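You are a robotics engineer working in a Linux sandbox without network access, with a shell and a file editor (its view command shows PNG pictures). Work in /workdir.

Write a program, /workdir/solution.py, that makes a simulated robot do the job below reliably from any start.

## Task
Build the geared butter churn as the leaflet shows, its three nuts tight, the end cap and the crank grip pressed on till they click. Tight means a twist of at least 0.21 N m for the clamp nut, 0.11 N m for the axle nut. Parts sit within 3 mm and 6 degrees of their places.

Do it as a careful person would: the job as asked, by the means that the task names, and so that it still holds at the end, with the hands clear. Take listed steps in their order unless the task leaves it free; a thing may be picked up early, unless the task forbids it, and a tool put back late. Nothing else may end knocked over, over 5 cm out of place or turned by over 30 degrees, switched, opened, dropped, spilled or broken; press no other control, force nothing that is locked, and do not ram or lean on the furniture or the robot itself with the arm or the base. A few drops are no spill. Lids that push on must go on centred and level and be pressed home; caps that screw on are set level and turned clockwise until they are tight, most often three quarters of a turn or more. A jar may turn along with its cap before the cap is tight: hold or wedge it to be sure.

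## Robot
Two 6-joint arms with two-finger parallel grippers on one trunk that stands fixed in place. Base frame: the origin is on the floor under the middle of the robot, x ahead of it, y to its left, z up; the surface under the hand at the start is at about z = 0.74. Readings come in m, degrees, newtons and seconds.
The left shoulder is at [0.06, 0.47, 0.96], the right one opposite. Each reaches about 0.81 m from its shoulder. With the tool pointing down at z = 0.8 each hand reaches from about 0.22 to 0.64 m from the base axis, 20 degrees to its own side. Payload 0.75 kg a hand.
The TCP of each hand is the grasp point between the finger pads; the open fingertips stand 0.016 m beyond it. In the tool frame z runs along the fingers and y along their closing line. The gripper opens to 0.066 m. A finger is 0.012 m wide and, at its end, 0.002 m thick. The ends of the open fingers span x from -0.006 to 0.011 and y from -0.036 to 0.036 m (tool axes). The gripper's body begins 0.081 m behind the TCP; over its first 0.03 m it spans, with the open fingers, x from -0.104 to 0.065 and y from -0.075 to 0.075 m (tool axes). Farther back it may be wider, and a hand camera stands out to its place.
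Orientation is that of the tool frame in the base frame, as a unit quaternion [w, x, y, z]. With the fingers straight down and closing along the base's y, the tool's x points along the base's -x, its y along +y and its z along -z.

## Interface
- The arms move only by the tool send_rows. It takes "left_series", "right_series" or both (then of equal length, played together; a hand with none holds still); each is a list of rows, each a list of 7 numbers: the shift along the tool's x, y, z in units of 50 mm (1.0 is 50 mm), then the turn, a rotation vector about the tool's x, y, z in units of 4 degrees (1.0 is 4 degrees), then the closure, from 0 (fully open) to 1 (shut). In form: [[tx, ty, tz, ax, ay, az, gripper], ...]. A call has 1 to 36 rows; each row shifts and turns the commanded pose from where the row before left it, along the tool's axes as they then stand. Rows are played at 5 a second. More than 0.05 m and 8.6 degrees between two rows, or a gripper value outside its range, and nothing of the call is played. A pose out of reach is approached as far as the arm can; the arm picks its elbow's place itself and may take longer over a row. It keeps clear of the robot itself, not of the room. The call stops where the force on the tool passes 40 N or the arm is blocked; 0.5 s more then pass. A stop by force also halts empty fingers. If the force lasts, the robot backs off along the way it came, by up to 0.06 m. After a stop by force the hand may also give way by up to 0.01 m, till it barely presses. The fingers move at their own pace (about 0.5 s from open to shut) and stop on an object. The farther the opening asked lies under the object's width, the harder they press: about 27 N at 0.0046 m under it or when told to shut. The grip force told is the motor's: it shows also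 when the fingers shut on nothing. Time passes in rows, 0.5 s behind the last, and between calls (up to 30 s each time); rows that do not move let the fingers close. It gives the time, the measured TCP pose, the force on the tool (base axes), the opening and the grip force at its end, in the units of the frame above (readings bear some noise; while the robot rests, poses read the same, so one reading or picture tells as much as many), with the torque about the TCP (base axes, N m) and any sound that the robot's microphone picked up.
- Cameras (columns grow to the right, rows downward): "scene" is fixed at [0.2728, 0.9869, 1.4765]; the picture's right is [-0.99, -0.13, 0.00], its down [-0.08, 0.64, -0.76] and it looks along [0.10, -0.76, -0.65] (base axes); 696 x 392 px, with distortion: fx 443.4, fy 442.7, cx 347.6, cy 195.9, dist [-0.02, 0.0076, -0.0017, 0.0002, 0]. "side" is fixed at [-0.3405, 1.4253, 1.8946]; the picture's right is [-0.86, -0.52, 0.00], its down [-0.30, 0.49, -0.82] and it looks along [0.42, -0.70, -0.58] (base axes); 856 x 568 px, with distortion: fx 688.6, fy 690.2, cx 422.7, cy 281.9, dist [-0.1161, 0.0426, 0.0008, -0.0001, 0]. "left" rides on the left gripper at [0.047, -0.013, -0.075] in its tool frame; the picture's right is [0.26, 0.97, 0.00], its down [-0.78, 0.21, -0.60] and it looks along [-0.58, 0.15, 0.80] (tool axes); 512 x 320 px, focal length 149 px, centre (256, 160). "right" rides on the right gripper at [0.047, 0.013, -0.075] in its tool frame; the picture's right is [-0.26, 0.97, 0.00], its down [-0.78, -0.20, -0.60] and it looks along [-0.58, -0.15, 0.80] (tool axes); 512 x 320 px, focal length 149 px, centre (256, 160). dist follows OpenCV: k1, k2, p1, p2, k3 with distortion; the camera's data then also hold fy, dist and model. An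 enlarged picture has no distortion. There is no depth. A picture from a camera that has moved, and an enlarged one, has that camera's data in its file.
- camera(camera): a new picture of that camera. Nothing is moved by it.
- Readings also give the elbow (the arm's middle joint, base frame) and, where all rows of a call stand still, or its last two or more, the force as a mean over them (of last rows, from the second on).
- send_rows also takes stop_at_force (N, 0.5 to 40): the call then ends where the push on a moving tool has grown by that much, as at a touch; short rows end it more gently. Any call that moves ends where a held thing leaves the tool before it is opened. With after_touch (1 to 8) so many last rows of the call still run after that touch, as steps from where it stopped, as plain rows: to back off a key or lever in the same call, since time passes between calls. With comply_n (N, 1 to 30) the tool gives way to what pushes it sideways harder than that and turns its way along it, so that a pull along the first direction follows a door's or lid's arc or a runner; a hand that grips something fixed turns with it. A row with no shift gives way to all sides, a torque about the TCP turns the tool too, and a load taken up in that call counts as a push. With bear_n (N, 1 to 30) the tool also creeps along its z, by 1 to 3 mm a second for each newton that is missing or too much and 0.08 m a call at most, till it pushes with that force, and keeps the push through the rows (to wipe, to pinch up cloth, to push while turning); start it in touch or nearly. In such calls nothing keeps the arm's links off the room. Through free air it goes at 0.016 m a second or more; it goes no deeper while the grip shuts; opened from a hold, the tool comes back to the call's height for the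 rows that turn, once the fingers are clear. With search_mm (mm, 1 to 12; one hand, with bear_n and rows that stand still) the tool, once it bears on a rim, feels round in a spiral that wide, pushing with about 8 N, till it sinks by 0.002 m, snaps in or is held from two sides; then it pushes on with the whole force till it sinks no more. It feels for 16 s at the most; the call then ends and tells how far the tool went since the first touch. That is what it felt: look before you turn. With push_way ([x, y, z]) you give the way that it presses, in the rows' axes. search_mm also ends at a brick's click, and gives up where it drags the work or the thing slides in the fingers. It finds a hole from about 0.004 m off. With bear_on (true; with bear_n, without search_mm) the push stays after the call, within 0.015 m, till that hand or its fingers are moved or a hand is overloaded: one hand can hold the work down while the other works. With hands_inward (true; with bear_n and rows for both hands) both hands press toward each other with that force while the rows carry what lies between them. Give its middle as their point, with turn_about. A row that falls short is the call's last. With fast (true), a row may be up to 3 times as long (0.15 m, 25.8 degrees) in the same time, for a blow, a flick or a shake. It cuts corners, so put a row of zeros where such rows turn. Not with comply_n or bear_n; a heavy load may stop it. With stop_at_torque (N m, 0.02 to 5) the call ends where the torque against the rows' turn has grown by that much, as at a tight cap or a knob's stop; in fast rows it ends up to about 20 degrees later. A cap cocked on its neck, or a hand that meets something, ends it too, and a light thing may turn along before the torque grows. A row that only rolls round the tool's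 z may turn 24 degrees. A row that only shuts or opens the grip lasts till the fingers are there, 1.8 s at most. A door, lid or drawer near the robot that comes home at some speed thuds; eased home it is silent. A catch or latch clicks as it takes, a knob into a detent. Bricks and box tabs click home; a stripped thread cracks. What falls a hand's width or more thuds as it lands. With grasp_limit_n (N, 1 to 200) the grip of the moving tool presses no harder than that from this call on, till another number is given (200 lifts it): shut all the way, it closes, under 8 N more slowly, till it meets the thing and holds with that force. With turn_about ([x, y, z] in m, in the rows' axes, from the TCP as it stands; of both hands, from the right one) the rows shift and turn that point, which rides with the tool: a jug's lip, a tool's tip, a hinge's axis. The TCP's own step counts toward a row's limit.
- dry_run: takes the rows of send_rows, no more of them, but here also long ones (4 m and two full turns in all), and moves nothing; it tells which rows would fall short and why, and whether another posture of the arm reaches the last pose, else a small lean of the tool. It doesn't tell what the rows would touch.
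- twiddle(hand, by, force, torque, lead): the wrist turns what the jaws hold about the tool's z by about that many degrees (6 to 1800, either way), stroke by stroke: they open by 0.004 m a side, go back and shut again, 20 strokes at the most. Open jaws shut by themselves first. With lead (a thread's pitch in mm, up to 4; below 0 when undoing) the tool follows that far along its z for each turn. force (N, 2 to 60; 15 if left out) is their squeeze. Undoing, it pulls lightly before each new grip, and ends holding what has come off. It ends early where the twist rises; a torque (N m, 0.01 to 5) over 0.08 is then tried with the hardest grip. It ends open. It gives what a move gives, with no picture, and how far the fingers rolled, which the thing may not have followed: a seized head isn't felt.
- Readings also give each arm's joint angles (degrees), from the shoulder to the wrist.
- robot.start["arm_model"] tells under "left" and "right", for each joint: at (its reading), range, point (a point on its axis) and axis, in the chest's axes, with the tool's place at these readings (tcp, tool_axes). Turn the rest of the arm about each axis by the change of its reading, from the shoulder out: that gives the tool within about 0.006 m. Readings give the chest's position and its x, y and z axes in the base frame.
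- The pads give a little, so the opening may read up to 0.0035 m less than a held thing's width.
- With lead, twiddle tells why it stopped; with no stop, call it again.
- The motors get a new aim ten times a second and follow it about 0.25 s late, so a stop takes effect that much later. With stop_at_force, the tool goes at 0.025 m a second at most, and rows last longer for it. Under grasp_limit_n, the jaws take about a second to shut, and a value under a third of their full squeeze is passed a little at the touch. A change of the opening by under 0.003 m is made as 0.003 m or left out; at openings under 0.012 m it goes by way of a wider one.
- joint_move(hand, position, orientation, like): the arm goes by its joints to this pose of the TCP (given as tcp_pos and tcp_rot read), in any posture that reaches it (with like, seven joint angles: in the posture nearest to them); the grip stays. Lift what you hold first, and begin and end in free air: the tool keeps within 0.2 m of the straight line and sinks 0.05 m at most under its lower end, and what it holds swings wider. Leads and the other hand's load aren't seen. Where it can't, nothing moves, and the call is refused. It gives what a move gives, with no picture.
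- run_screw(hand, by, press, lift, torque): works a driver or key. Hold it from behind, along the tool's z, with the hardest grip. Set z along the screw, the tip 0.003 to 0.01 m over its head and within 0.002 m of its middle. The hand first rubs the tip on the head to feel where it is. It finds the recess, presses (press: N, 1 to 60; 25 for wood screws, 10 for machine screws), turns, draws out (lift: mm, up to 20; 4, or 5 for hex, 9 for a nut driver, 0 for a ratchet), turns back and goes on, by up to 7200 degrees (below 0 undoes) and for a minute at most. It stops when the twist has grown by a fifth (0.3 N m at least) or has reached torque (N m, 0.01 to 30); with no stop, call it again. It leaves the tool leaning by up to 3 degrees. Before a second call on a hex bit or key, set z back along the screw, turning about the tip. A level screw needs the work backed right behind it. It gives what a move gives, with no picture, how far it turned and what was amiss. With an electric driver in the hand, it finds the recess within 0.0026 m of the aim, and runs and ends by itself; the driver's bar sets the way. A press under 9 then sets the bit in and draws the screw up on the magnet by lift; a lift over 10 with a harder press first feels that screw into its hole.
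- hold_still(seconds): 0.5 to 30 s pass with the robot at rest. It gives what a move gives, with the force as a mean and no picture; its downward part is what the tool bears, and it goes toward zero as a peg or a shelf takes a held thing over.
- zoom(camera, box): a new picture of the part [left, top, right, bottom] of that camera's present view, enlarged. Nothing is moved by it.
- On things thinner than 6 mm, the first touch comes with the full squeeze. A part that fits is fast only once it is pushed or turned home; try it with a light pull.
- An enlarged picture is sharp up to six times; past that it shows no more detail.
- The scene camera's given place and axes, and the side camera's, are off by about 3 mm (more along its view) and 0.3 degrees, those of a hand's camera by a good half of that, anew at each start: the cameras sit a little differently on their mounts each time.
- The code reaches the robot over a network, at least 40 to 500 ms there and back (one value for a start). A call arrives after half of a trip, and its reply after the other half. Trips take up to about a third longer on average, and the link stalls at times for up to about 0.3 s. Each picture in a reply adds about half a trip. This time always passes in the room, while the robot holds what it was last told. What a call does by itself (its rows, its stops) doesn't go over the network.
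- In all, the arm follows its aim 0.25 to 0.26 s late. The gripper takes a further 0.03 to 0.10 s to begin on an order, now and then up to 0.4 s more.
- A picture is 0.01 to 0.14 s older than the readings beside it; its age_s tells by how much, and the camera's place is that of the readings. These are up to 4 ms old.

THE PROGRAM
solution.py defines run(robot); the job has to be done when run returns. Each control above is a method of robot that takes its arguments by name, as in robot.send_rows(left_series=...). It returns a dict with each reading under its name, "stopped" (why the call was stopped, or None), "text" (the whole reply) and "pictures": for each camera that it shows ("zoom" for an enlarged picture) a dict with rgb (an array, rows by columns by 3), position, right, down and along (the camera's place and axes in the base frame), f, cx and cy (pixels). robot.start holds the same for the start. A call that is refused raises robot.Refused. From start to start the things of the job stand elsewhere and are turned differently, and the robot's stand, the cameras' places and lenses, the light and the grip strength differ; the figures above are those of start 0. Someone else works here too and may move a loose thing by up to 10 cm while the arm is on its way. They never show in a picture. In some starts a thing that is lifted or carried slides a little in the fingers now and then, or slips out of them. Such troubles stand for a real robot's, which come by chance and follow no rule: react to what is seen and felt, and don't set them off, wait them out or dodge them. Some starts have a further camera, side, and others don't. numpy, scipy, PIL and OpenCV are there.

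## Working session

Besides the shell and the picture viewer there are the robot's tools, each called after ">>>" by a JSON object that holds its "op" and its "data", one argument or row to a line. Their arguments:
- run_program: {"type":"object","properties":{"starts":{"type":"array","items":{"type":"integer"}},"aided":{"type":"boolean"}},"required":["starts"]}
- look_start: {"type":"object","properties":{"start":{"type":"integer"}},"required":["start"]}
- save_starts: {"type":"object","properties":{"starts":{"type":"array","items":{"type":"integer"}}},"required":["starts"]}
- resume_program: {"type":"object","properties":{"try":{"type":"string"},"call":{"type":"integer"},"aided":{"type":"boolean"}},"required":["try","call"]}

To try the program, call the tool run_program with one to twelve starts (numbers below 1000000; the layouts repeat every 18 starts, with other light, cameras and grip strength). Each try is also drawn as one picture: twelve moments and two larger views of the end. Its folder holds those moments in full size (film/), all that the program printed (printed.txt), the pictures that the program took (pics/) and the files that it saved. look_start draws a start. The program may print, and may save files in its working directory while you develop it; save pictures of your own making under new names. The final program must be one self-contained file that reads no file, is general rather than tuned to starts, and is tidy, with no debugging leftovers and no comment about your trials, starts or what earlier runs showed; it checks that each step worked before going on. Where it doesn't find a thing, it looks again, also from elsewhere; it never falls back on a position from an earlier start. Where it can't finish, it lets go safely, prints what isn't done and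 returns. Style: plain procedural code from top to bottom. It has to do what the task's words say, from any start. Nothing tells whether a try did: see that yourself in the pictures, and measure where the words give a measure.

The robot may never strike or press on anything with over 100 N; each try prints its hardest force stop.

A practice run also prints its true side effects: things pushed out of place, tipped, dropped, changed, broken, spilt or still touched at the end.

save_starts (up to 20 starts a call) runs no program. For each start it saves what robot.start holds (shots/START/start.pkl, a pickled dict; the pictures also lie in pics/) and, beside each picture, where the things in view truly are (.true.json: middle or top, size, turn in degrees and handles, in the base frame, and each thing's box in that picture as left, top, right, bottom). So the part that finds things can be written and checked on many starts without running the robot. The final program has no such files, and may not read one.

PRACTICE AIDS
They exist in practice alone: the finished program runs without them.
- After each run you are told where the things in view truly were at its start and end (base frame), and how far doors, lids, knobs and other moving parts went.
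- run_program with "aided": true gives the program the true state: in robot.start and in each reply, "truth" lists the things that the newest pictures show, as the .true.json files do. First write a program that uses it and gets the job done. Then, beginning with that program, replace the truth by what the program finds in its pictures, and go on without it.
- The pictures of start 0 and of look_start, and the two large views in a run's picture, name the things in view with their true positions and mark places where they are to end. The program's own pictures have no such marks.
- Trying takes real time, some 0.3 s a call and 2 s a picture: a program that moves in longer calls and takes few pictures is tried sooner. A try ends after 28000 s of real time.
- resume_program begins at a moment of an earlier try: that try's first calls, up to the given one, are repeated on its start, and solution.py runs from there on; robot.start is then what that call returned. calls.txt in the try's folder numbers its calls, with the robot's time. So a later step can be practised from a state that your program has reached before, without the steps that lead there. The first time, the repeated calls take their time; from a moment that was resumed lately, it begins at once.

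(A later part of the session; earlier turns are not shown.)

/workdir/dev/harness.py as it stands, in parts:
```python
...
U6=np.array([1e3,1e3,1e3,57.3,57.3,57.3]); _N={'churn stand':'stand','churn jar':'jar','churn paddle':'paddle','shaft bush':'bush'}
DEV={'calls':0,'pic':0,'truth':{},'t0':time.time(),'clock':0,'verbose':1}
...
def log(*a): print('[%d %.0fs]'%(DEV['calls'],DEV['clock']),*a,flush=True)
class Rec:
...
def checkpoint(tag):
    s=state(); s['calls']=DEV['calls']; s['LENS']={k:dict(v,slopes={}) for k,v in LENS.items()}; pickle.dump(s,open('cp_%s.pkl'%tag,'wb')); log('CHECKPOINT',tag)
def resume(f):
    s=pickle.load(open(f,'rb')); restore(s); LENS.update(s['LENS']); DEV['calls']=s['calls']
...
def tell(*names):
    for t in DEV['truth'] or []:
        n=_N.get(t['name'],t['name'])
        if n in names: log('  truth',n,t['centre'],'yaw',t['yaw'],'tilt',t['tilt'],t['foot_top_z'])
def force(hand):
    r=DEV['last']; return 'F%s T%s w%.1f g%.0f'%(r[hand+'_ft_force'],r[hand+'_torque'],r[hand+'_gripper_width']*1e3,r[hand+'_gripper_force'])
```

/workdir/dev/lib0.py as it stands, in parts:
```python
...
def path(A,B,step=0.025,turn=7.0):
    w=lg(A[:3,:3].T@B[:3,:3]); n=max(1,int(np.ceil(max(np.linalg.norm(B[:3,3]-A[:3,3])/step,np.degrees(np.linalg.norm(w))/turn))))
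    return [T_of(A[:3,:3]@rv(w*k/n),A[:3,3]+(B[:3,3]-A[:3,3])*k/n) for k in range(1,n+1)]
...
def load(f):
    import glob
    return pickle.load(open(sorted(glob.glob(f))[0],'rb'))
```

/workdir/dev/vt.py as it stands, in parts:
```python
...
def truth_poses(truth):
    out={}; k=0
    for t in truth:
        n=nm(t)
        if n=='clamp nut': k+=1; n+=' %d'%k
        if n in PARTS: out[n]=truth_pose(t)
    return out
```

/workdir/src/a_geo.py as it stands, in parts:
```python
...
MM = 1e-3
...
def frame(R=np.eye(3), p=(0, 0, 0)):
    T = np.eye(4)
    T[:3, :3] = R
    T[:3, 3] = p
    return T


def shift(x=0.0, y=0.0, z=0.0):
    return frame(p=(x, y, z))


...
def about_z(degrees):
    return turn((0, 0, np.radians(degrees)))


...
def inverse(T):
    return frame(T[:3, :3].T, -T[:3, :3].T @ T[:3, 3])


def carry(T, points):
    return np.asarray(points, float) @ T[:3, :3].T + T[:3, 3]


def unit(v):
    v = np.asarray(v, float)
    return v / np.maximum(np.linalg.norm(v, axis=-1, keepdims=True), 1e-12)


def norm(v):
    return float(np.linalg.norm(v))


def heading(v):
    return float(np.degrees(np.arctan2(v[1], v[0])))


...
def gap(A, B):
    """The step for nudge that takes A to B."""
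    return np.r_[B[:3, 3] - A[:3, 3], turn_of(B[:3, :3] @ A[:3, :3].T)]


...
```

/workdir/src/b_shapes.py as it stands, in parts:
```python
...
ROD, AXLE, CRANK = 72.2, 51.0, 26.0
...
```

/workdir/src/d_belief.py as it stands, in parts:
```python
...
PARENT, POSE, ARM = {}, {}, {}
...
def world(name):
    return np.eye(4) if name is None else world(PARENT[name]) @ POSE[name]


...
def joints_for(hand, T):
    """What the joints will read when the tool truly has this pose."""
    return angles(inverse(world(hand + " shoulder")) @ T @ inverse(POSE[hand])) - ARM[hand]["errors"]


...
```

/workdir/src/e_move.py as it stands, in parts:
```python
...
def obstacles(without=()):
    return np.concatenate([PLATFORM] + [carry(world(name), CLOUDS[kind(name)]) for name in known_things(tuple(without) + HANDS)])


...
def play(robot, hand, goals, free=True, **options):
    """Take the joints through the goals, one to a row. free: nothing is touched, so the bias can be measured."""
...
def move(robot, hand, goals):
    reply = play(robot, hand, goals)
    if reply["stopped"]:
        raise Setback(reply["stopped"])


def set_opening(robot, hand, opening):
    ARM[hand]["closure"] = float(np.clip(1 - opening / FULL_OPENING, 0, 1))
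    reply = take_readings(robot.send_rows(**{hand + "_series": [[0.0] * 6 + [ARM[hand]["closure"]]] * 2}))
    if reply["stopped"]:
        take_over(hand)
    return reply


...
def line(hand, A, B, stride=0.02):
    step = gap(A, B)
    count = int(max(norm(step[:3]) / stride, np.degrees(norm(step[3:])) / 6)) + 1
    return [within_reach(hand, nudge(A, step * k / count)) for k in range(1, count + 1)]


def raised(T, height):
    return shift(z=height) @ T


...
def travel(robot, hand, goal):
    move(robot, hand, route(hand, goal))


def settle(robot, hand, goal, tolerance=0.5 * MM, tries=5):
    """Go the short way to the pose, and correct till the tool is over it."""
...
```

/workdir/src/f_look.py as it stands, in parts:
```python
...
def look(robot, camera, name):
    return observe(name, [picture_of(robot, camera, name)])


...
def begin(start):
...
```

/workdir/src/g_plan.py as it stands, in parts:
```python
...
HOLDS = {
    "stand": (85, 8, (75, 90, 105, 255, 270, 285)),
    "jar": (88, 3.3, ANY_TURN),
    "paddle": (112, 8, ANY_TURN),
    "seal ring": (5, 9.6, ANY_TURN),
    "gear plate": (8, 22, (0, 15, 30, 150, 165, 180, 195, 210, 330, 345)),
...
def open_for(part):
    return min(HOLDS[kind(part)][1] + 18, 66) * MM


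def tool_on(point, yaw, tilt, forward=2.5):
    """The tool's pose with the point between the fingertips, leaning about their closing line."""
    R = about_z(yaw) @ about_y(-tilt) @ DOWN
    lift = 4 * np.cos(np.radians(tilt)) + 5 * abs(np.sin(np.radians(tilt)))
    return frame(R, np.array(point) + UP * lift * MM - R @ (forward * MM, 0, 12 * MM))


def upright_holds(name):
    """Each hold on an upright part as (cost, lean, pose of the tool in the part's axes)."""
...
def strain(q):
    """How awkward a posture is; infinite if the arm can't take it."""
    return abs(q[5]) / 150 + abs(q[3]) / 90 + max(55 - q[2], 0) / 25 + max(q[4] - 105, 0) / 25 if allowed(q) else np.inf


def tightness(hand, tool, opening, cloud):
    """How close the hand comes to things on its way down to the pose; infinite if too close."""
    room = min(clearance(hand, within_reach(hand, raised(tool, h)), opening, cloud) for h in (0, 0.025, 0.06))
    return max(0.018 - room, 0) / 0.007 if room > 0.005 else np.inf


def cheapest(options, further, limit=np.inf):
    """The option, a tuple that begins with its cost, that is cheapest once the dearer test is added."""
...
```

```bash
cd /workdir; cat src/g_plan.py src/h_handle.py dev/harness.py dev/x1.py dev/build.py dev/vt.py
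```

```text
# ---------------------------------------------------------------- choosing holds

# For each kind: how high the fingertips go on it and how wide it is there (mm), and the turns of the hand that suit it.
ANY_TURN = range(0, 360, 15)
HOLDS = {
    "stand": (85, 8, (75, 90, 105, 255, 270, 285)),
    "jar": (88, 3.3, ANY_TURN),
    "paddle": (112, 8, ANY_TURN),
    "seal ring": (5, 9.6, ANY_TURN),
    "gear plate": (8, 22, (0, 15, 30, 150, 165, 180, 195, 210, 330, 345)),
    "clamp nut": (4.5, 27.4, ANY_TURN),
    "bush": (7.5, 23.8, ANY_TURN),
    "small gear": (10, 18, ANY_TURN),
    "end cap": (3.5, 15.7, ANY_TURN),
    "large gear": (14, 22, (45, 60, 75, 90, 105, 120, 135, 225, 240, 255, 270, 285, 300, 315)),
    "axle nut": (4.5, 24.6, ANY_TURN),
    "crank grip": (30, 23, ANY_TURN),
}
TILTS = (0, 10, 20, 30, 38, 46, -10, -20, -30)
HOVER = 0.045


def open_for(part):
    return min(HOLDS[kind(part)][1] + 18, 66) * MM


def tool_on(point, yaw, tilt, forward=2.5):
    """The tool's pose with the point between the fingertips, leaning about their closing line."""
    R = about_z(yaw) @ about_y(-tilt) @ DOWN
    lift = 4 * np.cos(np.radians(tilt)) + 5 * abs(np.sin(np.radians(tilt)))
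    return frame(R, np.array(point) + UP * lift * MM - R @ (forward * MM, 0, 12 * MM))


def upright_holds(name):
    """Each hold on an upright part as (cost, lean, pose of the tool in the part's axes)."""
    tip, _, yaws = HOLDS[name]
    holds = []
    for yaw in yaws:
        wall = {"jar": 48.35, "seal ring": 47.2}.get(name)
        spots = [about_z(yaw)[:2, 1] * wall * side for side in (1, -1)] if wall else \
            {"stand": [(ROD, 0), (-ROD, 0)], "gear plate": [(0, AXLE)]}.get(name, [(0, 0)])
        askew = abs(wrap(yaw - 90 * (name == "stand"), 180)) / 40 if name in ("stand", "gear plate") else 0
        holds += [(abs(tilt) / 25 + 0.4 * (tilt < 0) + askew, tilt,
                   tool_on(np.r_[spot, tip] * MM, yaw, tilt, 0.6 if "nut" in name and not tilt else 2.5))
                  for spot in spots for tilt in TILTS]
    return holds


UPRIGHT_HOLDS = {name: upright_holds(name) for name in HOLDS}


def strain(q):
    """How awkward a posture is; infinite if the arm can't take it."""
    return abs(q[5]) / 150 + abs(q[3]) / 90 + max(55 - q[2], 0) / 25 + max(q[4] - 105, 0) / 25 if allowed(q) else np.inf


def tightness(hand, tool, opening, cloud):
    """How close the hand comes to things on its way down to the pose; infinite if too close."""
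    room = min(clearance(hand, within_reach(hand, raised(tool, h)), opening, cloud) for h in (0, 0.025, 0.06))
    return max(0.018 - room, 0) / 0.007 if room > 0.005 else np.inf


def cheapest(options, further, limit=np.inf):
    """The option, a tuple that begins with its cost, that is cheapest once the dearer test is added."""
    best = None
    for option in sorted(options, key=lambda o: o[0]):
        if option[0] >= limit:
            break
        cost = option[0] + further(option)
        if cost < limit:
            best, limit = (cost,) + option[1:], cost
    return best


# ---------------------------------------------------------------- taking and setting down

ON_TABLE = spread_of(2, 0.05, 3, 0.1)


def take(robot, hand, part, hold):
    """Pick the part up with the tool at this pose in its axes."""
    set_opening(robot, hand, FULL_OPENING if RADIUS[kind(part)] < 0.04 else 0.045)
    travel(robot, hand, raised(world(part) @ hold, HOVER))
    if not look(robot, hand, part):
        raise Setback(f"the {part} isn't where it was")
    set_opening(robot, hand, open_for(part))
    for height in (0.02, 0.008, 0):
        settle(robot, hand, raised(world(part) @ hold, height), 1.0 * MM, 2)
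    set_opening(robot, hand, 0)
    put(part, hand, inverse(world(hand)) @ world(part), spread_of(1.5, 2))
    move(robot, hand, line(hand, world(hand), raised(world(hand), 0.025), 0.006))
    look(robot, hand, part)
import pickle, os, sys, traceback
from PIL import Image as _I
np.set_printoptions(suppress=True,linewidth=220,precision=2)
U6=np.array([1e3,1e3,1e3,57.3,57.3,57.3]); _N={'churn stand':'stand','churn jar':'jar','churn paddle':'paddle','shaft bush':'bush'}
DEV={'calls':0,'pic':0,'truth':{},'t0':time.time(),'clock':0,'verbose':1}
def truth_poses(truth):
    out={}; k=0
    for t in truth or []:
        n=_N.get(t['name'],t['name'])
        if n=='clamp nut': k+=1; n+=' %d'%k
        c=np.array(t['centre']); R=about_z(t['yaw'])
        if n=='crank grip' and t['tilt']>45: R=R@about_y(-87); c=c-R[:,2]*0.024
        else: c[2]=t['foot_top_z'][0]
        if n=='gear plate': c-=R[:,1]*0.009
        out[n]=frame(R,c)
    return out
def log(*a): print('[%d %.0fs]'%(DEV['calls'],DEV['clock']),*a,flush=True)
class Rec:
    def __init__(s,r): s.r=r; s.start=r.start; s.Refused=r.Refused; DEV['truth']=r.start.get('truth')
    def __getattr__(s,k):
        f=getattr(s.r,k)
        def g(**kw):
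            r=f(**kw); DEV['calls']+=1; DEV['clock']=r.get('clock',DEV['clock']); DEV['last']=r
            if r.get('truth'): DEV['truth']=r['truth']
            odd={a:b for a,b in r.items() if not a.startswith(('left','right','chest')) and a not in('clock','text','pictures','truth') and b}
            if odd: log(k,odd)
            return r
        return g
def show(name,pics,found):
    DEV['pic']+=1; p=pics[0]; im=np.clip(p['rgb']*1.25,0,255).astype(np.uint8)
    for m in found['views'][:1]:
        uv,_=on_picture(m,found['pose'])
        for (u,v),w in zip(np.round(uv).astype(int),m['weight']):
            if 0<=v<im.shape[0] and 0<=u<im.shape[1]: im[v,u]=(0,255,255) if w>0.6 else (255,0,255)
    s='%d %s %.2f'%(DEV['pic'],name,found['match']); cv2.putText(im,s,(3,14),0,0.5,(0,0,0),3); cv2.putText(im,s,(3,14),0,0.5,(255,255,255),1)
    _I.fromarray(im).save('o%03d.jpg'%DEV['pic'],quality=92)
    if DEV.get('keep'): pickle.dump(dict(name=name,pics=[{k:v for k,v in q.items() if k!='slopes'} for q in pics],state=state(),pose=found['pose']),open('o%03d.pkl'%DEV['pic'],'wb'))
def state(): return pickle.loads(pickle.dumps(dict(PARENT=PARENT,POSE=POSE,ARM=ARM,DOUBT=DOUBT.astype(np.float64))))
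def restore(s):
    for k in ('PARENT','POSE','ARM'): globals()[k].clear(); globals()[k].update(s[k])
    DOUBT[:]=s['DOUBT']
def checkpoint(tag):
    s=state(); s['calls']=DEV['calls']; s['LENS']={k:dict(v,slopes={}) for k,v in LENS.items()}; pickle.dump(s,open('cp_%s.pkl'%tag,'wb')); log('CHECKPOINT',tag)
def resume(f):
    s=pickle.load(open(f,'rb')); restore(s); LENS.update(s['LENS']); DEV['calls']=s['calls']
_examine=examine
def examine(name,pics):
    T=world(name); f=_examine(name,pics); show(name,pics,f)
    if DEV['verbose']: log(' o%d'%DEV['pic'],pics[0]['camera'],name,'m%.2f'%f['match'],'n%d'%f['seen'],'z%.1f'%(pics[0]['f']/LENS[pics[0]['camera']]['f']),'d',(gap(T,f['pose'])*U6).round(1),'s%.0f'%((f['match']-f['worth'])/0.004))
    return f
def priors(robot):
    rng=np.random.default_rng(0)
    for n,T in truth_poses(robot.start['truth']).items():
        if n in PARTS: put(n,None,shift(*rng.normal(size=2)*0.002)@T,spread_of(3,0.05 if n!='crank grip' else 2,2,0.1 if n!='crank grip' else 1))
def tell(*names):
    for t in DEV['truth'] or []:
        n=_N.get(t['name'],t['name'])
        if n in names: log('  truth',n,t['centre'],'yaw',t['yaw'],'tilt',t['tilt'],t['foot_top_z'])
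def force(hand):
    r=DEV['last']; return 'F%s T%s w%.1f g%.0f'%(r[hand+'_ft_force'],r[hand+'_torque'],r[hand+'_gripper_width']*1e3,r[hand+'_gripper_force'])
def run(robot):
    robot=Rec(robot); begin(robot.start); priors(robot); DEV['keep']=1; hand='left'
    park(robot,'right')
    c=world('stand')[:3,3]; S=ARM[hand]['shoulder'][:3,3]; az=heading(c-S); p=S+unit((c-S)*(1,1,0))*min(norm((c-S)[:2])-0.04,0.52); p[2]=1.03
    travel(robot,hand,frame(about_z(az)@about_y(-25)@DOWN,p)); calibrate_camera(robot,hand); log(POSE['left camera'][:3,3]*1e3)
    for n in ('stand','stand','seal ring','gear plate','jar'): look(robot,hand,n)
    cloud=obstacles(['stand']); T=world('stand')
    best=cheapest([(c+strain(joints_for(hand,T@G)),t,G) for c,t,G in UPRIGHT_HOLDS['stand']],lambda o:tightness(hand,T@o[2],open_for('stand'),cloud))
    log(best[:2],joints_for(hand,T@best[2])); G=best[2]
    checkpoint('before')
    take(robot,hand,'stand',G); log(force(hand)); tell('stand'); log('in hand',(gap(inverse(G),POSE['stand'])*U6),'world',world('stand')[:3,3],angle_between(world('stand')[:3,2],UP))
    for k in range(2):
        T1=frame(T[:3,:3],world('stand')[:3,3]*(1,1,0)+(0,0,0.775)); settle(robot,hand,T1@inverse(POSE['stand']),0.002,2); loosen('stand',spread_of(3,3)); look(robot,hand,'stand')
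        log(force(hand)); tell('stand'); log('in hand',(gap(inverse(G),POSE['stand'])*U6),'world',world('stand')[:3,3],angle_between(world('stand')[:3,2],UP))
    T1=shift(-0.07,0.06,0)@T1; travel(robot,hand,T1@inverse(POSE['stand'])); loosen('stand',spread_of(3,3)); look(robot,hand,'stand')
    log(force(hand)); tell('stand'); log('in hand',(gap(inverse(G),POSE['stand'])*U6),'world',world('stand')[:3,3],angle_between(world('stand')[:3,2],UP))
    T1[2,3]=0.738; play(robot,hand,line(hand,world(hand),T1@inverse(POSE['stand']),0.005),False); log(force(hand))
    set_opening(robot,hand,0.03); put('stand',None,T1,spread_of(4,0.05,4,2)); move(robot,hand,line(hand,world(hand),raised(world(hand),0.1))); look(robot,hand,'stand'); tell('stand')
import glob,sys
src=''.join(open(f).read() for f in sorted(glob.glob('/workdir/src/[a-z]*_*.py')))
if len(sys.argv)>1: src+='\n\n'+open('/workdir/dev/harness.py').read()+'\n'+open(sys.argv[1]).read()
compile(src,'solution.py','exec'); open('/workdir/solution.py','w').write(src); print(len(src.splitlines()),'lines')
import sys,glob,pickle,json
sys.path.insert(0,'/workdir/dev')
import numpy as np, cv2
np.set_printoptions(suppress=True,linewidth=200,precision=3)
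from lib0 import sheet,load,rect
import lib0
for _f in sorted(glob.glob('/workdir/src/[a-z]_*.py')):
    if 'zz' not in _f: exec(compile(open(_f).read(),_f,'exec'))
def draw(pic,marks,pose,scale=1.5,gain=1.3,im=None,col=(0,255,255)):
    if im is None: im=cv2.resize(np.clip(pic['rgb']*float(gain),0,255).astype(np.uint8),None,fx=scale,fy=scale,interpolation=cv2.INTER_CUBIC)
    if marks:
        uv,n=on_picture(marks,pose)
        for (u,v),r in zip((uv+0.5)*scale-0.5,marks['weight']>0.6):
            x,y=int(round(u)),int(round(v))
            if 0<=y<im.shape[0] and 0<=x<im.shape[1]: im[y,x]=col if r else (255,0,255)
    return im
def label(im,s):
    cv2.putText(im,s,(3,13),0,0.45,(0,0,0),3); cv2.putText(im,s,(3,13),0,0.45,(255,255,255),1); return im
def tr(p,n,near=None):
    L=[t for t in p['truth'] if t['name']==n]
    return min(L,key=lambda t:0 if near is None else norm(np.array(t['centre'])[:2]-near[:2]))
NAME={'churn stand':'stand','churn jar':'jar','churn paddle':'paddle','shaft bush':'bush'}
def nm(t): return NAME.get(t['name'],t['name'])
def truth_pose(t):
    c=np.array(t['centre']); R=about_z(t['yaw'])
    if t['name']=='crank grip' and t['tilt']>45:
        R=R@about_y(-87); return frame(R,c-R[:,2]*0.024)
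    c[2]=t['foot_top_z'][0]
    if t['name']=='gear plate': c-=R[:,1]*0.0105
    return frame(R,c)
def pk(f): return pickle.load(open(f,'rb'))
U6=np.array([1e3,1e3,1e3,57.3,57.3,57.3])
def truth_poses(truth):
    out={}; k=0
    for t in truth:
        n=nm(t)
        if n=='clamp nut': k+=1; n+=' %d'%k
        if n in PARTS: out[n]=truth_pose(t)
    return out
```

```bash
cd /workdir; ls runs/012_start14; cat runs/012_start14/printed.txt; cat runs/012_start14/calls.txt | tail -30
```

```text
calls.txt
cp_before.pkl
film
film.png
o001.jpg
o001.pkl
o002.jpg
o002.pkl
o003.jpg
o003.pkl
o004.jpg
o004.pkl
o005.jpg
o005.pkl
o006.jpg
o006.pkl
o007.jpg
o007.pkl
pics
printed.txt
solution.py
[8 11s] [ 47.22 -11.71 -78.9 ]
[9 11s]  o1 left stand m0.77 n1919 z2.1 d [ 2.7  6.7 -0.5  0.8 -0.2  1.8] s1
[10 11s]  o2 left stand m0.75 n3289 z3.6 d [-0.2  0.1  0.1  0.   0.1 -0. ] s0
[11 11s]  o3 left seal ring m0.00 n0 z4.3 d [0. 0. 0. 0. 0. 0.] s250
[12 11s]  o4 left gear plate m0.72 n1003 z5.4 d [ 7.5 -2.5  0.8 -0.2  0.1  0.5] s5
[13 11s]  o5 left jar m0.00 n0 z6.0 d [0. 0. 0. 0. 0. 0.] s250
[13 11s] (np.float64(1.6013520133699162), 30) [-36.23  50.78  56.03  16.72  46.56 -32.34]
[13 11s] CHECKPOINT before
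[16 17s]  o6 left stand m0.69 n1905 z1.5 d [-0.4 -1.9  1.1 -0.1 -0.1 -0.1] s1
[26 29s]  o7 left stand m0.65 n2599 z1.3 d [ 7.1 -2.3  0.4 -0.8 -2.7  2.9] s27
Traceback (most recent call last):
  File "solution.py", line 1065, in run
    take(robot,hand,'stand',G); log(force(hand)); tell('stand'); log('in hand',(gap(inverse(G),POSE['stand'])*U6),'world',world('stand')[:3,3],angle_between(world('stand')[:3,2],UP))
                                    ~~~~~^^^^^^
  File "solution.py", line 1053, in force
    r=DEV['last']; return 'F%s T%s w%.1f g%.0f'%(r[hand+'_ft_force'],r[hand+'_torque'],r[hand+'_gripper_width']*1e3,r[hand+'_gripper_force'])
                                                 ~^^^^^^^^^^^^^^^^^^
KeyError: 'left_ft_force'
1 4.9 s send_rows
2 8.0 s send_rows
3 9.2 s send_rows
4 9.3 s camera
5 9.6 s zoom
6 11.0 s send_rows
7 11.2 s camera
8 11.4 s zoom
9 11.8 s zoom
10 12.2 s zoom
11 12.5 s zoom
12 12.7 s zoom
13 13.1 s zoom
14 14.2 s send_rows
15 17.3 s send_rows
16 17.4 s zoom
17 18.9 s send_rows
18 20.4 s send_rows
19 21.4 s send_rows
20 22.5 s send_rows
21 23.5 s send_rows
22 24.6 s send_rows
23 25.7 s send_rows
24 26.9 s send_rows
25 28.8 s send_rows
26 28.9 s zoom
```

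View /workdir/start0/pics/000_scene.png

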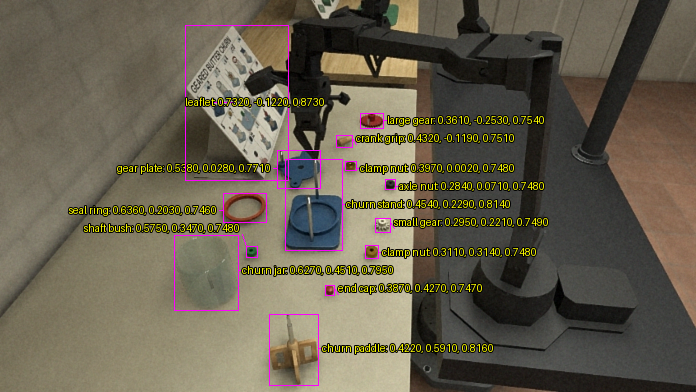

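```bash
cd /workdir; python3 - <<'E'
s=open('dev/harness.py').read()
s=s.replace("DEV['clock']=r.get('clock',DEV['clock']); DEV['last']=r\n","DEV['clock']=r.get('clock',DEV['clock'])\n            if 'left_ft_force' in r: DEV['last']=r\n")
open('dev/harness.py','w').write(s)
E
python3 dev/build.py dev/x1.py
```

```text
1073 lines
```

>>> {"op": "run_program", "data": {
  "starts": [14],
  "aided": true
}}

```text
start 14: the program crashed; ended at 33 s after 29 calls; force stops 1, the hardest at 40 N; side effects: churn stand is still touched; picture: runs/013_start14/film.png
truly, at the start (base frame, m): churn stand middle [0.595, 0.05, 0.814], turned 76.0 degrees; churn jar middle [0.572, 0.491, 0.795], turned 177.0 degrees; churn paddle middle [0.404, 0.558, 0.816], turned 47.0 degrees; seal ring middle [0.423, 0.342, 0.746], turned -130.0 degrees; gear plate middle [0.577, -0.157, 0.771], turned -92.0 degrees; shaft bush middle [0.66, 0.376, 0.748], turned -129.0 degrees; small gear middle [0.385, 0.112, 0.749], turned -106.0 degrees; large gear middle [0.449, -0.357, 0.754], turned 87.0 degrees; clamp nut middle [0.43, -0.007, 0.748], turned -25.0 degrees; clamp nut middle [0.417, -0.082, 0.748], turned 136.0 degrees; axle nut middle [0.443, -0.152, 0.748], turned 87.0 degrees; end cap middle [0.355, 0.198, 0.747], turned -125.0 degrees; crank grip middle [0.353, -0.182, 0.751], turned -174.0 degrees
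truly, at the end (base frame, m): churn stand middle [0.592, 0.058, 0.814], turned 79.0 degrees; churn jar middle [0.572, 0.491, 0.795], turned 177.0 degrees; churn paddle middle [0.404, 0.558, 0.816], turned 47.0 degrees; seal ring middle [0.423, 0.342, 0.746], turned -130.0 degrees; gear plate middle [0.577, -0.157, 0.771], turned -92.0 degrees; shaft bush middle [0.66, 0.376, 0.748], turned -129.0 degrees; small gear middle [0.385, 0.112, 0.749], turned -106.0 degrees; large gear middle [0.449, -0.357, 0.754], turned 87.0 degrees; clamp nut middle [0.43, -0.007, 0.748], turned -25.0 degrees; clamp nut middle [0.417, -0.082, 0.748], turned 136.0 degrees; axle nut middle [0.443, -0.152, 0.748], turned 87.0 degrees; end cap middle [0.355, 0.198, 0.747], turned -125.0 degrees; crank grip middle [0.353, -0.182, 0.751], turned -174.0 degrees; leaflet middle [0.803, -0.176, 0.873], turned -94.0 degrees
 stand m0.76 n3276 z3.6 d [-0.2  0.   0.  -0.   0.1 -0.1] s0
[11 11s]  o3 left seal ring m0.00 n0 z4.2 d [0. 0. 0. 0. 0. 0.] s250
[12 11s]  o4 left gear plate m0.72 n952 z5.4 d [ 6.8 -2.3  0.7 -0.2  0.1  0.2] s4
[13 11s]  o5 left jar m0.00 n0 z6.0 d [0. 0. 0. 0. 0. 0.] s250
[13 11s] (np.float64(1.6011141175439376), 30) [-36.28  50.93  55.68  16.69  46.85 -32.35]
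[13 11s] CHECKPOINT before
[16 17s]  o6 left stand m0.69 n1983 z1.5 d [-0.4 -1.4  1.  -0.1 -0.1 -0.1] s1
[25 28s]  o7 left stand m0.64 n2603 z1.3 d [ 5.6 -2.2  0.7 -0.9 -2.   2.4] s18
[25 28s] F[2.4, -2.2, -11.2] T[-0.15, -0.2, 0.01] w7.8 g33
[25 28s]   truth stand [0.592, 0.053, 0.814] yaw 79.0 tilt 0 [0.74, 0.887]
[25 28s] in hand [-5.17 -0.37  1.14 -0.77 -2.16 -1.86] world [0.59 0.05 0.74] 0.21312156823400774
[28 31s]  o8 left stand m0.52 n2486 z1.3 d [10.2  3.7 -4.8  3.5 -0.9  4. ] s19
[28 31s] F[4.6, -6.5, -23.4] T[0.48, -0.06, -0.11] w8.2 g33
[28 31s]   truth stand [0.59, 0.051, 0.819] yaw 80.0 tilt 4 [0.739, 0.9]
[28 31s] in hand [-10.89   6.03   9.37  -5.73  -2.04  -3.77] world [0.59 0.06 0.75] 4.804323050098932
[29 33s] send_rows {'stopped': 'stopped in row 4 (left hand): the force on the tool passed its limit at 40 N (the readings are from after the stop); the commanded pose is now the measured one', 'stops so far': '1, the hardest at 40 N', 'stopped in row 4 (left hand)': 'the force on the tool passed its limit at 40 N (the readings are from after the stop); the commanded pose is now the measured one'}
Traceback (most recent call last):
  File "solution.py", line 1068, in run
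    T1=frame(T[:3,:3],world('stand')[:3,3]*(1,1,0)+(0,0,0.775)); settle(robot,hand,T1@inverse(POSE['stand']),0.002,2); loosen('stand',spread_of(3,3)); look(robot,hand,'stand')
                                                                 ~~~~~~^^^^^^^^^^^^^^^^^^^^^^^^^^^^^^^^^^^^^^^^^^^^^^
  File "solution.py", line 791, in settle
    move(robot, hand, line(hand, world(hand), goal, 0.012))
    ~~~~^^^^^^^^^^^^^^^^^^^^^^^^^^^^^^^^^^^^^^^^^^^^^^^^^^^
  File "solution.py", line 733, in move
    raise Setback(reply["stopped"])
<run_path>.Setback: stopped in row 4 (left hand): the force on the tool passed its limit at 40 N (the readings are from after the stop); the commanded pose is now the measured one
```

```bash
cd /workdir; cat > dev/x2.py <<'E'
def run(robot):
    robot=Rec(robot); begin(robot.start); resume('/workdir/runs/013_start14/cp_before.pkl'); hand='left'
    T=world('stand'); S=ARM[hand]['shoulder'][:3,3]
    HOLDS['stand']=(50,8,range(0,360,15)); holds=upright_holds('stand')
    cloud=obstacles(['stand'])
    best=cheapest([(abs(t)/25+strain(joints_for(hand,T@G)),t,G) for c,t,G in holds],lambda o:tightness(hand,T@o[2],open_for('stand'),cloud))
    log(best[:2],joints_for(hand,T@best[2])); G=best[2]
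    set_opening(robot,hand,0.04); travel(robot,hand,raised(T@G,0.12)); look(robot,hand,'stand')
    for h in (0.05,0.02,0): settle(robot,hand,raised(world('stand')@G,h),0.001,2)
    set_opening(robot,hand,0); log(force(hand)); tell('stand'); checkpoint('gripped')
    H0=world(hand); way=unit((S-H0[:3,3])*(1,1,0))
    for k in range(1,21):
        goal=shift(*way*0.01*k)@H0
        r=play(robot,hand,[joints_for(hand,goal)],False); log(k,force(hand),'lag',(gap(world(hand),goal)*U6).round(1))
        if r['stopped']: break
        if k%4==0: robot.camera(camera='scene'); tell('stand')
    play(robot,hand,[ARM[hand]['joints']],False); log(force(hand))
    set_opening(robot,hand,0.04); move(robot,hand,line(hand,world(hand),raised(world(hand),0.15)))
E
python3 dev/build.py dev/x2.py
```

```text
1073 lines
```

>>> {"op": "resume_program", "data": {
  "try": "013_start14",
  "call": 13,
  "aided": true
}}

```text
start 14: the program crashed; ended at 13 s after 0 calls; force stops 0; side effects: none; picture: runs/014_start14/film.png
truly, at the start (base frame, m): churn stand middle [0.595, 0.05, 0.814], turned 76.0 degrees; churn jar middle [0.572, 0.491, 0.795], turned 177.0 degrees; churn paddle middle [0.404, 0.558, 0.816], turned 47.0 degrees; seal ring middle [0.423, 0.342, 0.746], turned -130.0 degrees; gear plate middle [0.577, -0.157, 0.771], turned -92.0 degrees; shaft bush middle [0.66, 0.376, 0.748], turned -129.0 degrees; small gear middle [0.385, 0.112, 0.749], turned -106.0 degrees; large gear middle [0.449, -0.357, 0.754], turned 87.0 degrees; clamp nut middle [0.43, -0.007, 0.748], turned -25.0 degrees; clamp nut middle [0.417, -0.082, 0.748], turned 136.0 degrees; axle nut middle [0.443, -0.152, 0.748], turned 87.0 degrees; end cap middle [0.355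, 0.198, 0.747], turned -125.0 degrees; crank grip middle [0.353, -0.182, 0.751], turned -174.0 degrees
truly, at the end (base frame, m): churn stand middle [0.595, 0.05, 0.814], turned 76.0 degrees; churn jar middle [0.572, 0.491, 0.795], turned 177.0 degrees; churn paddle middle [0.404, 0.558, 0.816], turned 47.0 degrees; seal ring middle [0.423, 0.342, 0.746], turned -130.0 degrees; gear plate middle [0.577, -0.157, 0.771], turned -92.0 degrees; shaft bush middle [0.66, 0.376, 0.748], turned -129.0 degrees; small gear middle [0.385, 0.112, 0.749], turned -106.0 degrees; large gear middle [0.449, -0.357, 0.754], turned 87.0 degrees; clamp nut middle [0.43, -0.007, 0.748], turned -25.0 degrees; clamp nut middle [0.417, -0.082, 0.748], turned 136.0 degrees; axle nut middle [0.443, -0.152, 0.748], turned 87.0 degrees; end cap middle [0.355, 0.198, 0.747], turned -125.0 degrees; crank grip middle [0.353, -0.182, 0.751], turned -174.0 degrees
Traceback (most recent call last):
  File "solution.py", line 1057, in run
    robot=Rec(robot); begin(robot.start); resume('/workdir/runs/013_start14/cp_before.pkl'); hand='left'
                      ~~~~~^^^^^^^^^^^^^
  File "solution.py", line 886, in begin
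    put(camera, None, LENS[camera]["T"], spread_of(3, 0.3, rise=6, R=LENS[camera]["T"][:3, :3]))
    ~~~^^^^^^^^^^^^^^^^^^^^^^^^^^^^^^^^^^^^^^^^^^^^^^^^^^^^^^^^^^^^^^^^^^^^^^^^^^^^^^^^^^^^^^^^^
  File "solution.py", line 532, in put
    DOUBT[SLOT[name]] = DOUBT[:, SLOT[name]] = 0
          ~~~~^^^^^^
KeyError: 'zoom'
```

```bash
cd /workdir; sed -i 's/robot=Rec(robot); begin(robot.start); resume/robot=Rec(robot); resume/' dev/x2.py; python3 dev/build.py dev/x2.py
```

```text
1073 lines
```

>>> {"op": "resume_program", "data": {
  "try": "013_start14",
  "call": 13,
  "aided": true
}}

```text
start 14: the program ran to its end; ended at 36 s after 16 calls; force stops 0; side effects: none; picture: runs/015_start14/film.png
truly, at the start (base frame, m): churn stand middle [0.595, 0.05, 0.814], turned 76.0 degrees; churn jar middle [0.572, 0.491, 0.795], turned 177.0 degrees; churn paddle middle [0.404, 0.558, 0.816], turned 47.0 degrees; seal ring middle [0.423, 0.342, 0.746], turned -130.0 degrees; gear plate middle [0.577, -0.157, 0.771], turned -92.0 degrees; shaft bush middle [0.66, 0.376, 0.748], turned -129.0 degrees; small gear middle [0.385, 0.112, 0.749], turned -106.0 degrees; large gear middle [0.449, -0.357, 0.754], turned 87.0 degrees; clamp nut middle [0.43, -0.007, 0.748], turned -25.0 degrees; clamp nut middle [0.417, -0.082, 0.748], turned 136.0 degrees; axle nut middle [0.443, -0.152, 0.748], turned 87.0 degrees; end cap middle [0.355, 0.198, 0.747], turned -125.0 degrees; crank grip middle [0.353, -0.182, 0.751], turned -174.0 degrees
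truly, at the end (base frame, m): churn stand middle [0.587, 0.06, 0.814], turned 83.0 degrees; churn jar middle [0.572, 0.491, 0.795], turned 177.0 degrees; churn paddle middle [0.404, 0.558, 0.816], turned 47.0 degrees; seal ring middle [0.423, 0.342, 0.746], turned -130.0 degrees; gear plate middle [0.577, -0.157, 0.771], turned -92.0 degrees; shaft bush middle [0.66, 0.376, 0.748], turned -129.0 degrees; small gear middle [0.385, 0.112, 0.749], turned -106.0 degrees; large gear middle [0.449, -0.357, 0.754], turned 87.0 degrees; clamp nut middle [0.43, -0.007, 0.748], turned -25.0 degrees; clamp nut middle [0.417, -0.082, 0.748], turned 136.0 degrees; axle nut middle [0.443, -0.152, 0.748], turned 87.0 degrees; end cap middle [0.355, 0.198, 0.747], turned -125.0 degrees; crank grip middle [0.353, -0.182, 0.751], turned -174.0 degrees; leaflet middle [0.803, -0.176, 0.873], turned -94.0 degrees
[13 0s] (np.float64(1.3193312696881259), 30) [-33.55  52.37  59.92   5.27  38.35  -9.12]
[16 17s]  o1 left stand m0.66 n2730 z2.2 d [-0.6 -0.5  0.7  0.2  0.   0.1] s2
[23 27s] F[-3.0, 1.8, 2.7] T[0.03, -0.04, -0.06] w7.5 g33
[23 27s]   truth stand [0.595, 0.05, 0.814] yaw 76.0 tilt 0 [0.74, 0.887]
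[23 27s] CHECKPOINT gripped
[24 28s] 1 F[15.7, -12.2, -3.4] T[0.12, -0.05, -0.03] w7.5 g33 lag [-3.1  1.9  0.5  0.6  0.6 -0.1]
[25 29s] 2 F[15.6, -10.2, -5.0] T[0.08, -0.03, -0.02] w7.5 g33 lag [-2.8  1.8  1.4  0.7  0.5 -0.1]
[26 31s] send_rows {'stopped': 'stopped in row 2 (left hand): the held thing left the tool; the commanded pose is now the measured one', 'stopped in row 2 (left hand)': 'the held thing left the tool; the commanded pose is now the measured one'}
[26 31s] 3 F[3.0, -1.0, 0.1] T[0.09, 0.12, -0.03] w0.0 g26 lag [ 0.4 -1.2  5.1 -0.1 -0.1 -0. ]
[27 32s] F[8.8, -4.6, -2.8] T[0.1, 0.11, -0.01] w0.0 g26
```

```bash
cd /workdir; cat dev/layouts.py; cat > /tmp/l.py <<'E'
import sys; sys.path.insert(0,'/workdir/dev')
from vt import *
import json
def layout(s):
    seen={}
    for f in glob.glob('/workdir/shots/%d/pics/*.true.json'%s):
        d=json.load(open(f)); d=d if isinstance(d,list) else d.get('things',d)
        for t in d: seen[(t['name'],tuple(t['centre']))]=t
    return list(seen.values())
for s in range(18):
    P=truth_poses(layout(s)); T=P['stand']; r=carry(T,[(ROD*MM,0,0),(-ROD*MM,0,0)])
    print(s,T[:2,3],'yaw %.0f'%heading(T[:3,0]),'L',np.linalg.norm(r[:,:2]-(0.06,0.47),axis=1),'R',np.linalg.norm(r[:,:2]-(0.06,-0.47),axis=1))
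E
python3 /tmp/l.py
```

```text
from vt import *
def layout(s):
    T={}
    for f in glob.glob(f'/workdir/shots/{s}/pics/*.true.json'):
        d=json.load(open(f)); L=d if isinstance(d,list) else d.get('things',d)
        for t in L: T[t['name'],tuple(t['centre'])]=t
    return list(T.values())
if __name__=='__main__':
    ims=[]; COL={BLUE:(60,100,200),STEEL:(90,90,90),GLASS:(150,220,200),WOOD:(200,150,80),ORANGE:(240,110,40),BRASS:(170,130,0),GREEN:(0,180,60),WHITE:(255,255,255),RED:(220,0,0),BLACK:(0,0,0)}
    for s in range(18):
        im=np.full((215,380,3),205,np.uint8); k=280; px=lambda p:np.c_[(0.72-p[:,1])*k,(0.92-p[:,0])*k].astype(np.int32)
        for sh in lib0.SH.values():
            for r in (0.5,0.6): cv2.circle(im,tuple(int(v) for v in px(sh[None])[0]),int(r*k),(160,160,160),1)
        for t in layout(s):
            if nm(t) in SHAPES:
                sh=placed(SHAPES[nm(t)],truth_pose(t))
                if nm(t)=='jar': cv2.circle(im,tuple(int(v) for v in px(np.array([t['centre']]))[0]),int(.05*k),COL[GLASS],-1)
                for tri in sh['tris']: cv2.fillConvexPoly(im,px(tri),COL[sh['colour'][0]])
            else:
                if s<2: print(t)
                c=np.array([(1,1,0),(-1,1,0),(-1,-1,0),(1,-1,0)])*t['size']/2@about_z(t['yaw']).T+t['centre']; cv2.polylines(im,[px(c)],True,(120,0,120))
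        ims.append(label(im,str(s))); im[-1]=0; im[:,-1]=0
    sheet(ims,'/tmp/a.png',4)
0 [0.454 0.229] yaw -85 L [0.508 0.423] R [0.744 0.863]
1 [0.568 0.074] yaw -91 L [0.69  0.603] R [0.692 0.799]
2 [0.444 0.188] yaw 86 L [0.442 0.519] R [0.827 0.698]
3 [0.426 0.159] yaw -91 L [0.529 0.438] R [0.666 0.792]
4 [ 0.489 -0.007] yaw -89 L [0.698 0.589] R [0.581 0.685]
5 [0.51  0.033] yaw -83 L [0.685 0.573] R [0.63  0.724]
6 [ 0.5   -0.015] yaw -87 L [0.712 0.601] R [0.586 0.684]
7 [0.543 0.051] yaw 68 L [0.62  0.666] R [0.778 0.643]
8 [0.43 0.05] yaw -90 L [0.616 0.508] R [0.581 0.698]
9 [0.576 0.056] yaw -125 L [0.67  0.661] R [0.666 0.808]
10 [ 0.475 -0.038] yaw -91 L [0.713 0.603] R [0.548 0.654]
11 [0.576 0.087] yaw -96 L [0.682 0.609] R [0.703 0.818]
12 [0.566 0.186] yaw -2 L [0.645 0.517] R [0.873 0.789]
13 [0.456 0.007] yaw -83 L [0.671 0.551] R [0.573 0.672]
14 [0.595 0.05 ] yaw 76 L [0.654 0.713] R [0.808 0.686]
15 [0.466 0.015] yaw 92 L [0.556 0.667] R [0.688 0.581]
16 [0.439 0.091] yaw -99 L [0.581 0.497] R [0.612 0.743]
17 [0.528 0.04 ] yaw -107 L [0.67  0.608] R [0.628 0.758]
```

```bash
cd /workdir; cat > dev/x2.py <<'E'
def run(robot):
    robot=Rec(robot); resume('/workdir/runs/013_start14/cp_before.pkl'); hand='left'
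    T=world('stand'); S=ARM[hand]['shoulder'][:3,3]
    rod=max(carry(T,[(ROD*MM,0,0.06),(-ROD*MM,0,0.06)]),key=lambda p:p[1])
    G=inverse(T)@tool_on(rod,0,30)@shift(z=0.012)
    log(joints_for(hand,T@G),tightness(hand,T@G,0.03,obstacles(['stand'])))
    set_opening(robot,hand,0.04); travel(robot,hand,raised(T@G,0.11)); look(robot,hand,'stand')
    for h in (0.05,0.02,0): settle(robot,hand,raised(world('stand')@G,h),0.001,2)
    set_opening(robot,hand,0); log(force(hand)); tell('stand'); checkpoint('gripped')
    H0=world(hand); rod=carry(H0,(0,0,0))
    for k in range(1,12):
        H0=frame(about_z(4)@H0[:3,:3],H0[:3,3]+H0[:3,1]*(1,1,0)*0.012)
        r=play(robot,hand,[joints_for(hand,H0)],False); log(k,force(hand),'lag',(gap(world(hand),H0)*U6).round(1))
        if r['stopped']: break
        if k%3==0: robot.camera(camera='scene'); tell('stand')
    play(robot,hand,[ARM[hand]['joints']],False); log(force(hand))
    set_opening(robot,hand,0.04); move(robot,hand,line(hand,world(hand),raised(world(hand),0.15)))
E
python3 dev/build.py dev/x2.py
```

```text
1072 lines
```

>>> {"op": "resume_program", "data": {
  "try": "013_start14",
  "call": 13,
  "aided": true
}}

```text
start 14: the program ran to its end; ended at 45 s after 27 calls; force stops 0; side effects: none; picture: runs/016_start14/film.png
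truly, at the start (base frame, m): churn stand middle [0.595, 0.05, 0.814], turned 76.0 degrees; churn jar middle [0.572, 0.491, 0.795], turned 177.0 degrees; churn paddle middle [0.404, 0.558, 0.816], turned 47.0 degrees; seal ring middle [0.423, 0.342, 0.746], turned -130.0 degrees; gear plate middle [0.577, -0.157, 0.771], turned -92.0 degrees; shaft bush middle [0.66, 0.376, 0.748], turned -129.0 degrees; small gear middle [0.385, 0.112, 0.749], turned -106.0 degrees; large gear middle [0.449, -0.357, 0.754], turned 87.0 degrees; clamp nut middle [0.43, -0.007, 0.748], turned -25.0 degrees; clamp nut middle [0.417, -0.082, 0.748], turned 136.0 degrees; axle nut middle [0.443, -0.152, 0.748], turned 87.0 degrees; end cap middle [0.355, 0.198, 0.747], turned -125.0 degrees; crank grip middle [0.353, -0.182, 0.751], turned -174.0 degrees
truly, at the end (base frame, m): churn stand middle [0.571, 0.133, 0.814], turned 105.0 degrees; churn jar middle [0.572, 0.491, 0.795], turned 177.0 degrees; churn paddle middle [0.404, 0.558, 0.816], turned 47.0 degrees; seal ring middle [0.423, 0.342, 0.746], turned -130.0 degrees; gear plate middle [0.577, -0.157, 0.771], turned -92.0 degrees; shaft bush middle [0.66, 0.376, 0.748], turned -129.0 degrees; small gear middle [0.385, 0.112, 0.749], turned -106.0 degrees; large gear middle [0.449, -0.357, 0.754], turned 87.0 degrees; clamp nut middle [0.43, -0.007, 0.748], turned -25.0 degrees; clamp nut middle [0.417, -0.082, 0.748], turned 136.0 degrees; axle nut middle [0.443, -0.152, 0.748], turned 87.0 degrees; end cap middle [0.355, 0.198, 0.747], turned -125.0 degrees; crank grip middle [0.353, -0.182, 0.751], turned -174.0 degrees
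[13 0s] [-38.1   58.66  47.49  24.53  52.31 -51.06] 0.0
[16 17s]  o1 left stand m0.70 n1135 z1.5 d [-0.3 -1.2  1.5 -0.1  0.2  0.3] s2
[23 27s] F[5.8, -5.0, 0.1] T[-0.02, 0.15, 0.15] w7.5 g33
[23 27s]   truth stand [0.595, 0.051, 0.814] yaw 76.0 tilt 0 [0.74, 0.887]
[23 27s] CHECKPOINT gripped
[24 28s] 1 F[15.2, -14.6, -0.3] T[0.12, 0.12, 0.0] w7.5 g33 lag [ 1.2 11.1  0.1  0.8  0.7  1.5]
[25 29s] 2 F[15.8, -15.3, 0.3] T[-0.14, -0.07, -0.09] w7.5 g33 lag [ 5.1 18.9  0.3  1.1  0.7  2.2]
[26 30s] 3 F[14.7, -16.2, 0.2] T[-0.11, -0.12, -0.09] w7.5 g33 lag [ 9.1 25.1  0.9  1.3  0.6  3.2]
[27 30s]   truth stand [0.591, 0.059, 0.814] yaw 82.0 tilt 0 [0.74, 0.887]
[28 31s] 4 F[7.1, -13.0, 0.3] T[-0.06, -0.06, -0.12] w7.8 g33 lag [13.1 29.4  1.5  1.3  0.5  3.4]
[29 32s] 5 F[13.4, -18.4, -1.2] T[0.08, 0.05, -0.05] w7.8 g34 lag [14.1 34.4  1.9  1.3  0.8  4.1]
[30 34s] 6 F[8.4, -16.6, -0.9] T[0.04, -0.05, -0.12] w7.8 g32 lag [16.7 36.3  2.9  1.1  0.3  4.3]
[31 34s]   truth stand [0.586, 0.082, 0.814] yaw 91.0 tilt 0 [0.74, 0.887]
[32 35s] 7 F[10.8, -18.6, 1.1] T[0.05, 0.12, -0.08] w7.8 g33 lag [16.5 38.8  3.5  1.2  0.3  4.6]
[33 36s] 8 F[10.9, -18.0, 0.6] T[-0.09, -0.03, -0.18] w7.8 g33 lag [16.5 39.1  4.   1.3  0.5  4.7]
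[34 37s] 9 F[9.7, -17.1, -0.2] T[-0.1, -0.13, -0.22] w7.8 g32 lag [16.3 38.8  4.9  1.3  0.4  4.5]
[35 37s]   truth stand [0.579, 0.111, 0.814] yaw 100.0 tilt 0 [0.74, 0.887]
[36 38s] 10 F[9.7, -17.4, -0.6] T[-0.15, -0.19, -0.17] w7.8 g33 lag [16.  37.2  5.5  1.5  0.1  4.4]
[37 39s] 11 F[9.1, -16.2, 0.0] T[-0.23, -0.11, -0.2] w7.8 g33 lag [14.6 35.6  6.2  1.5  0.1  4.2]
[38 40s] F[1.5, -1.7, 4.5] T[-0.14, -0.01, -0.01] w7.5 g32
```

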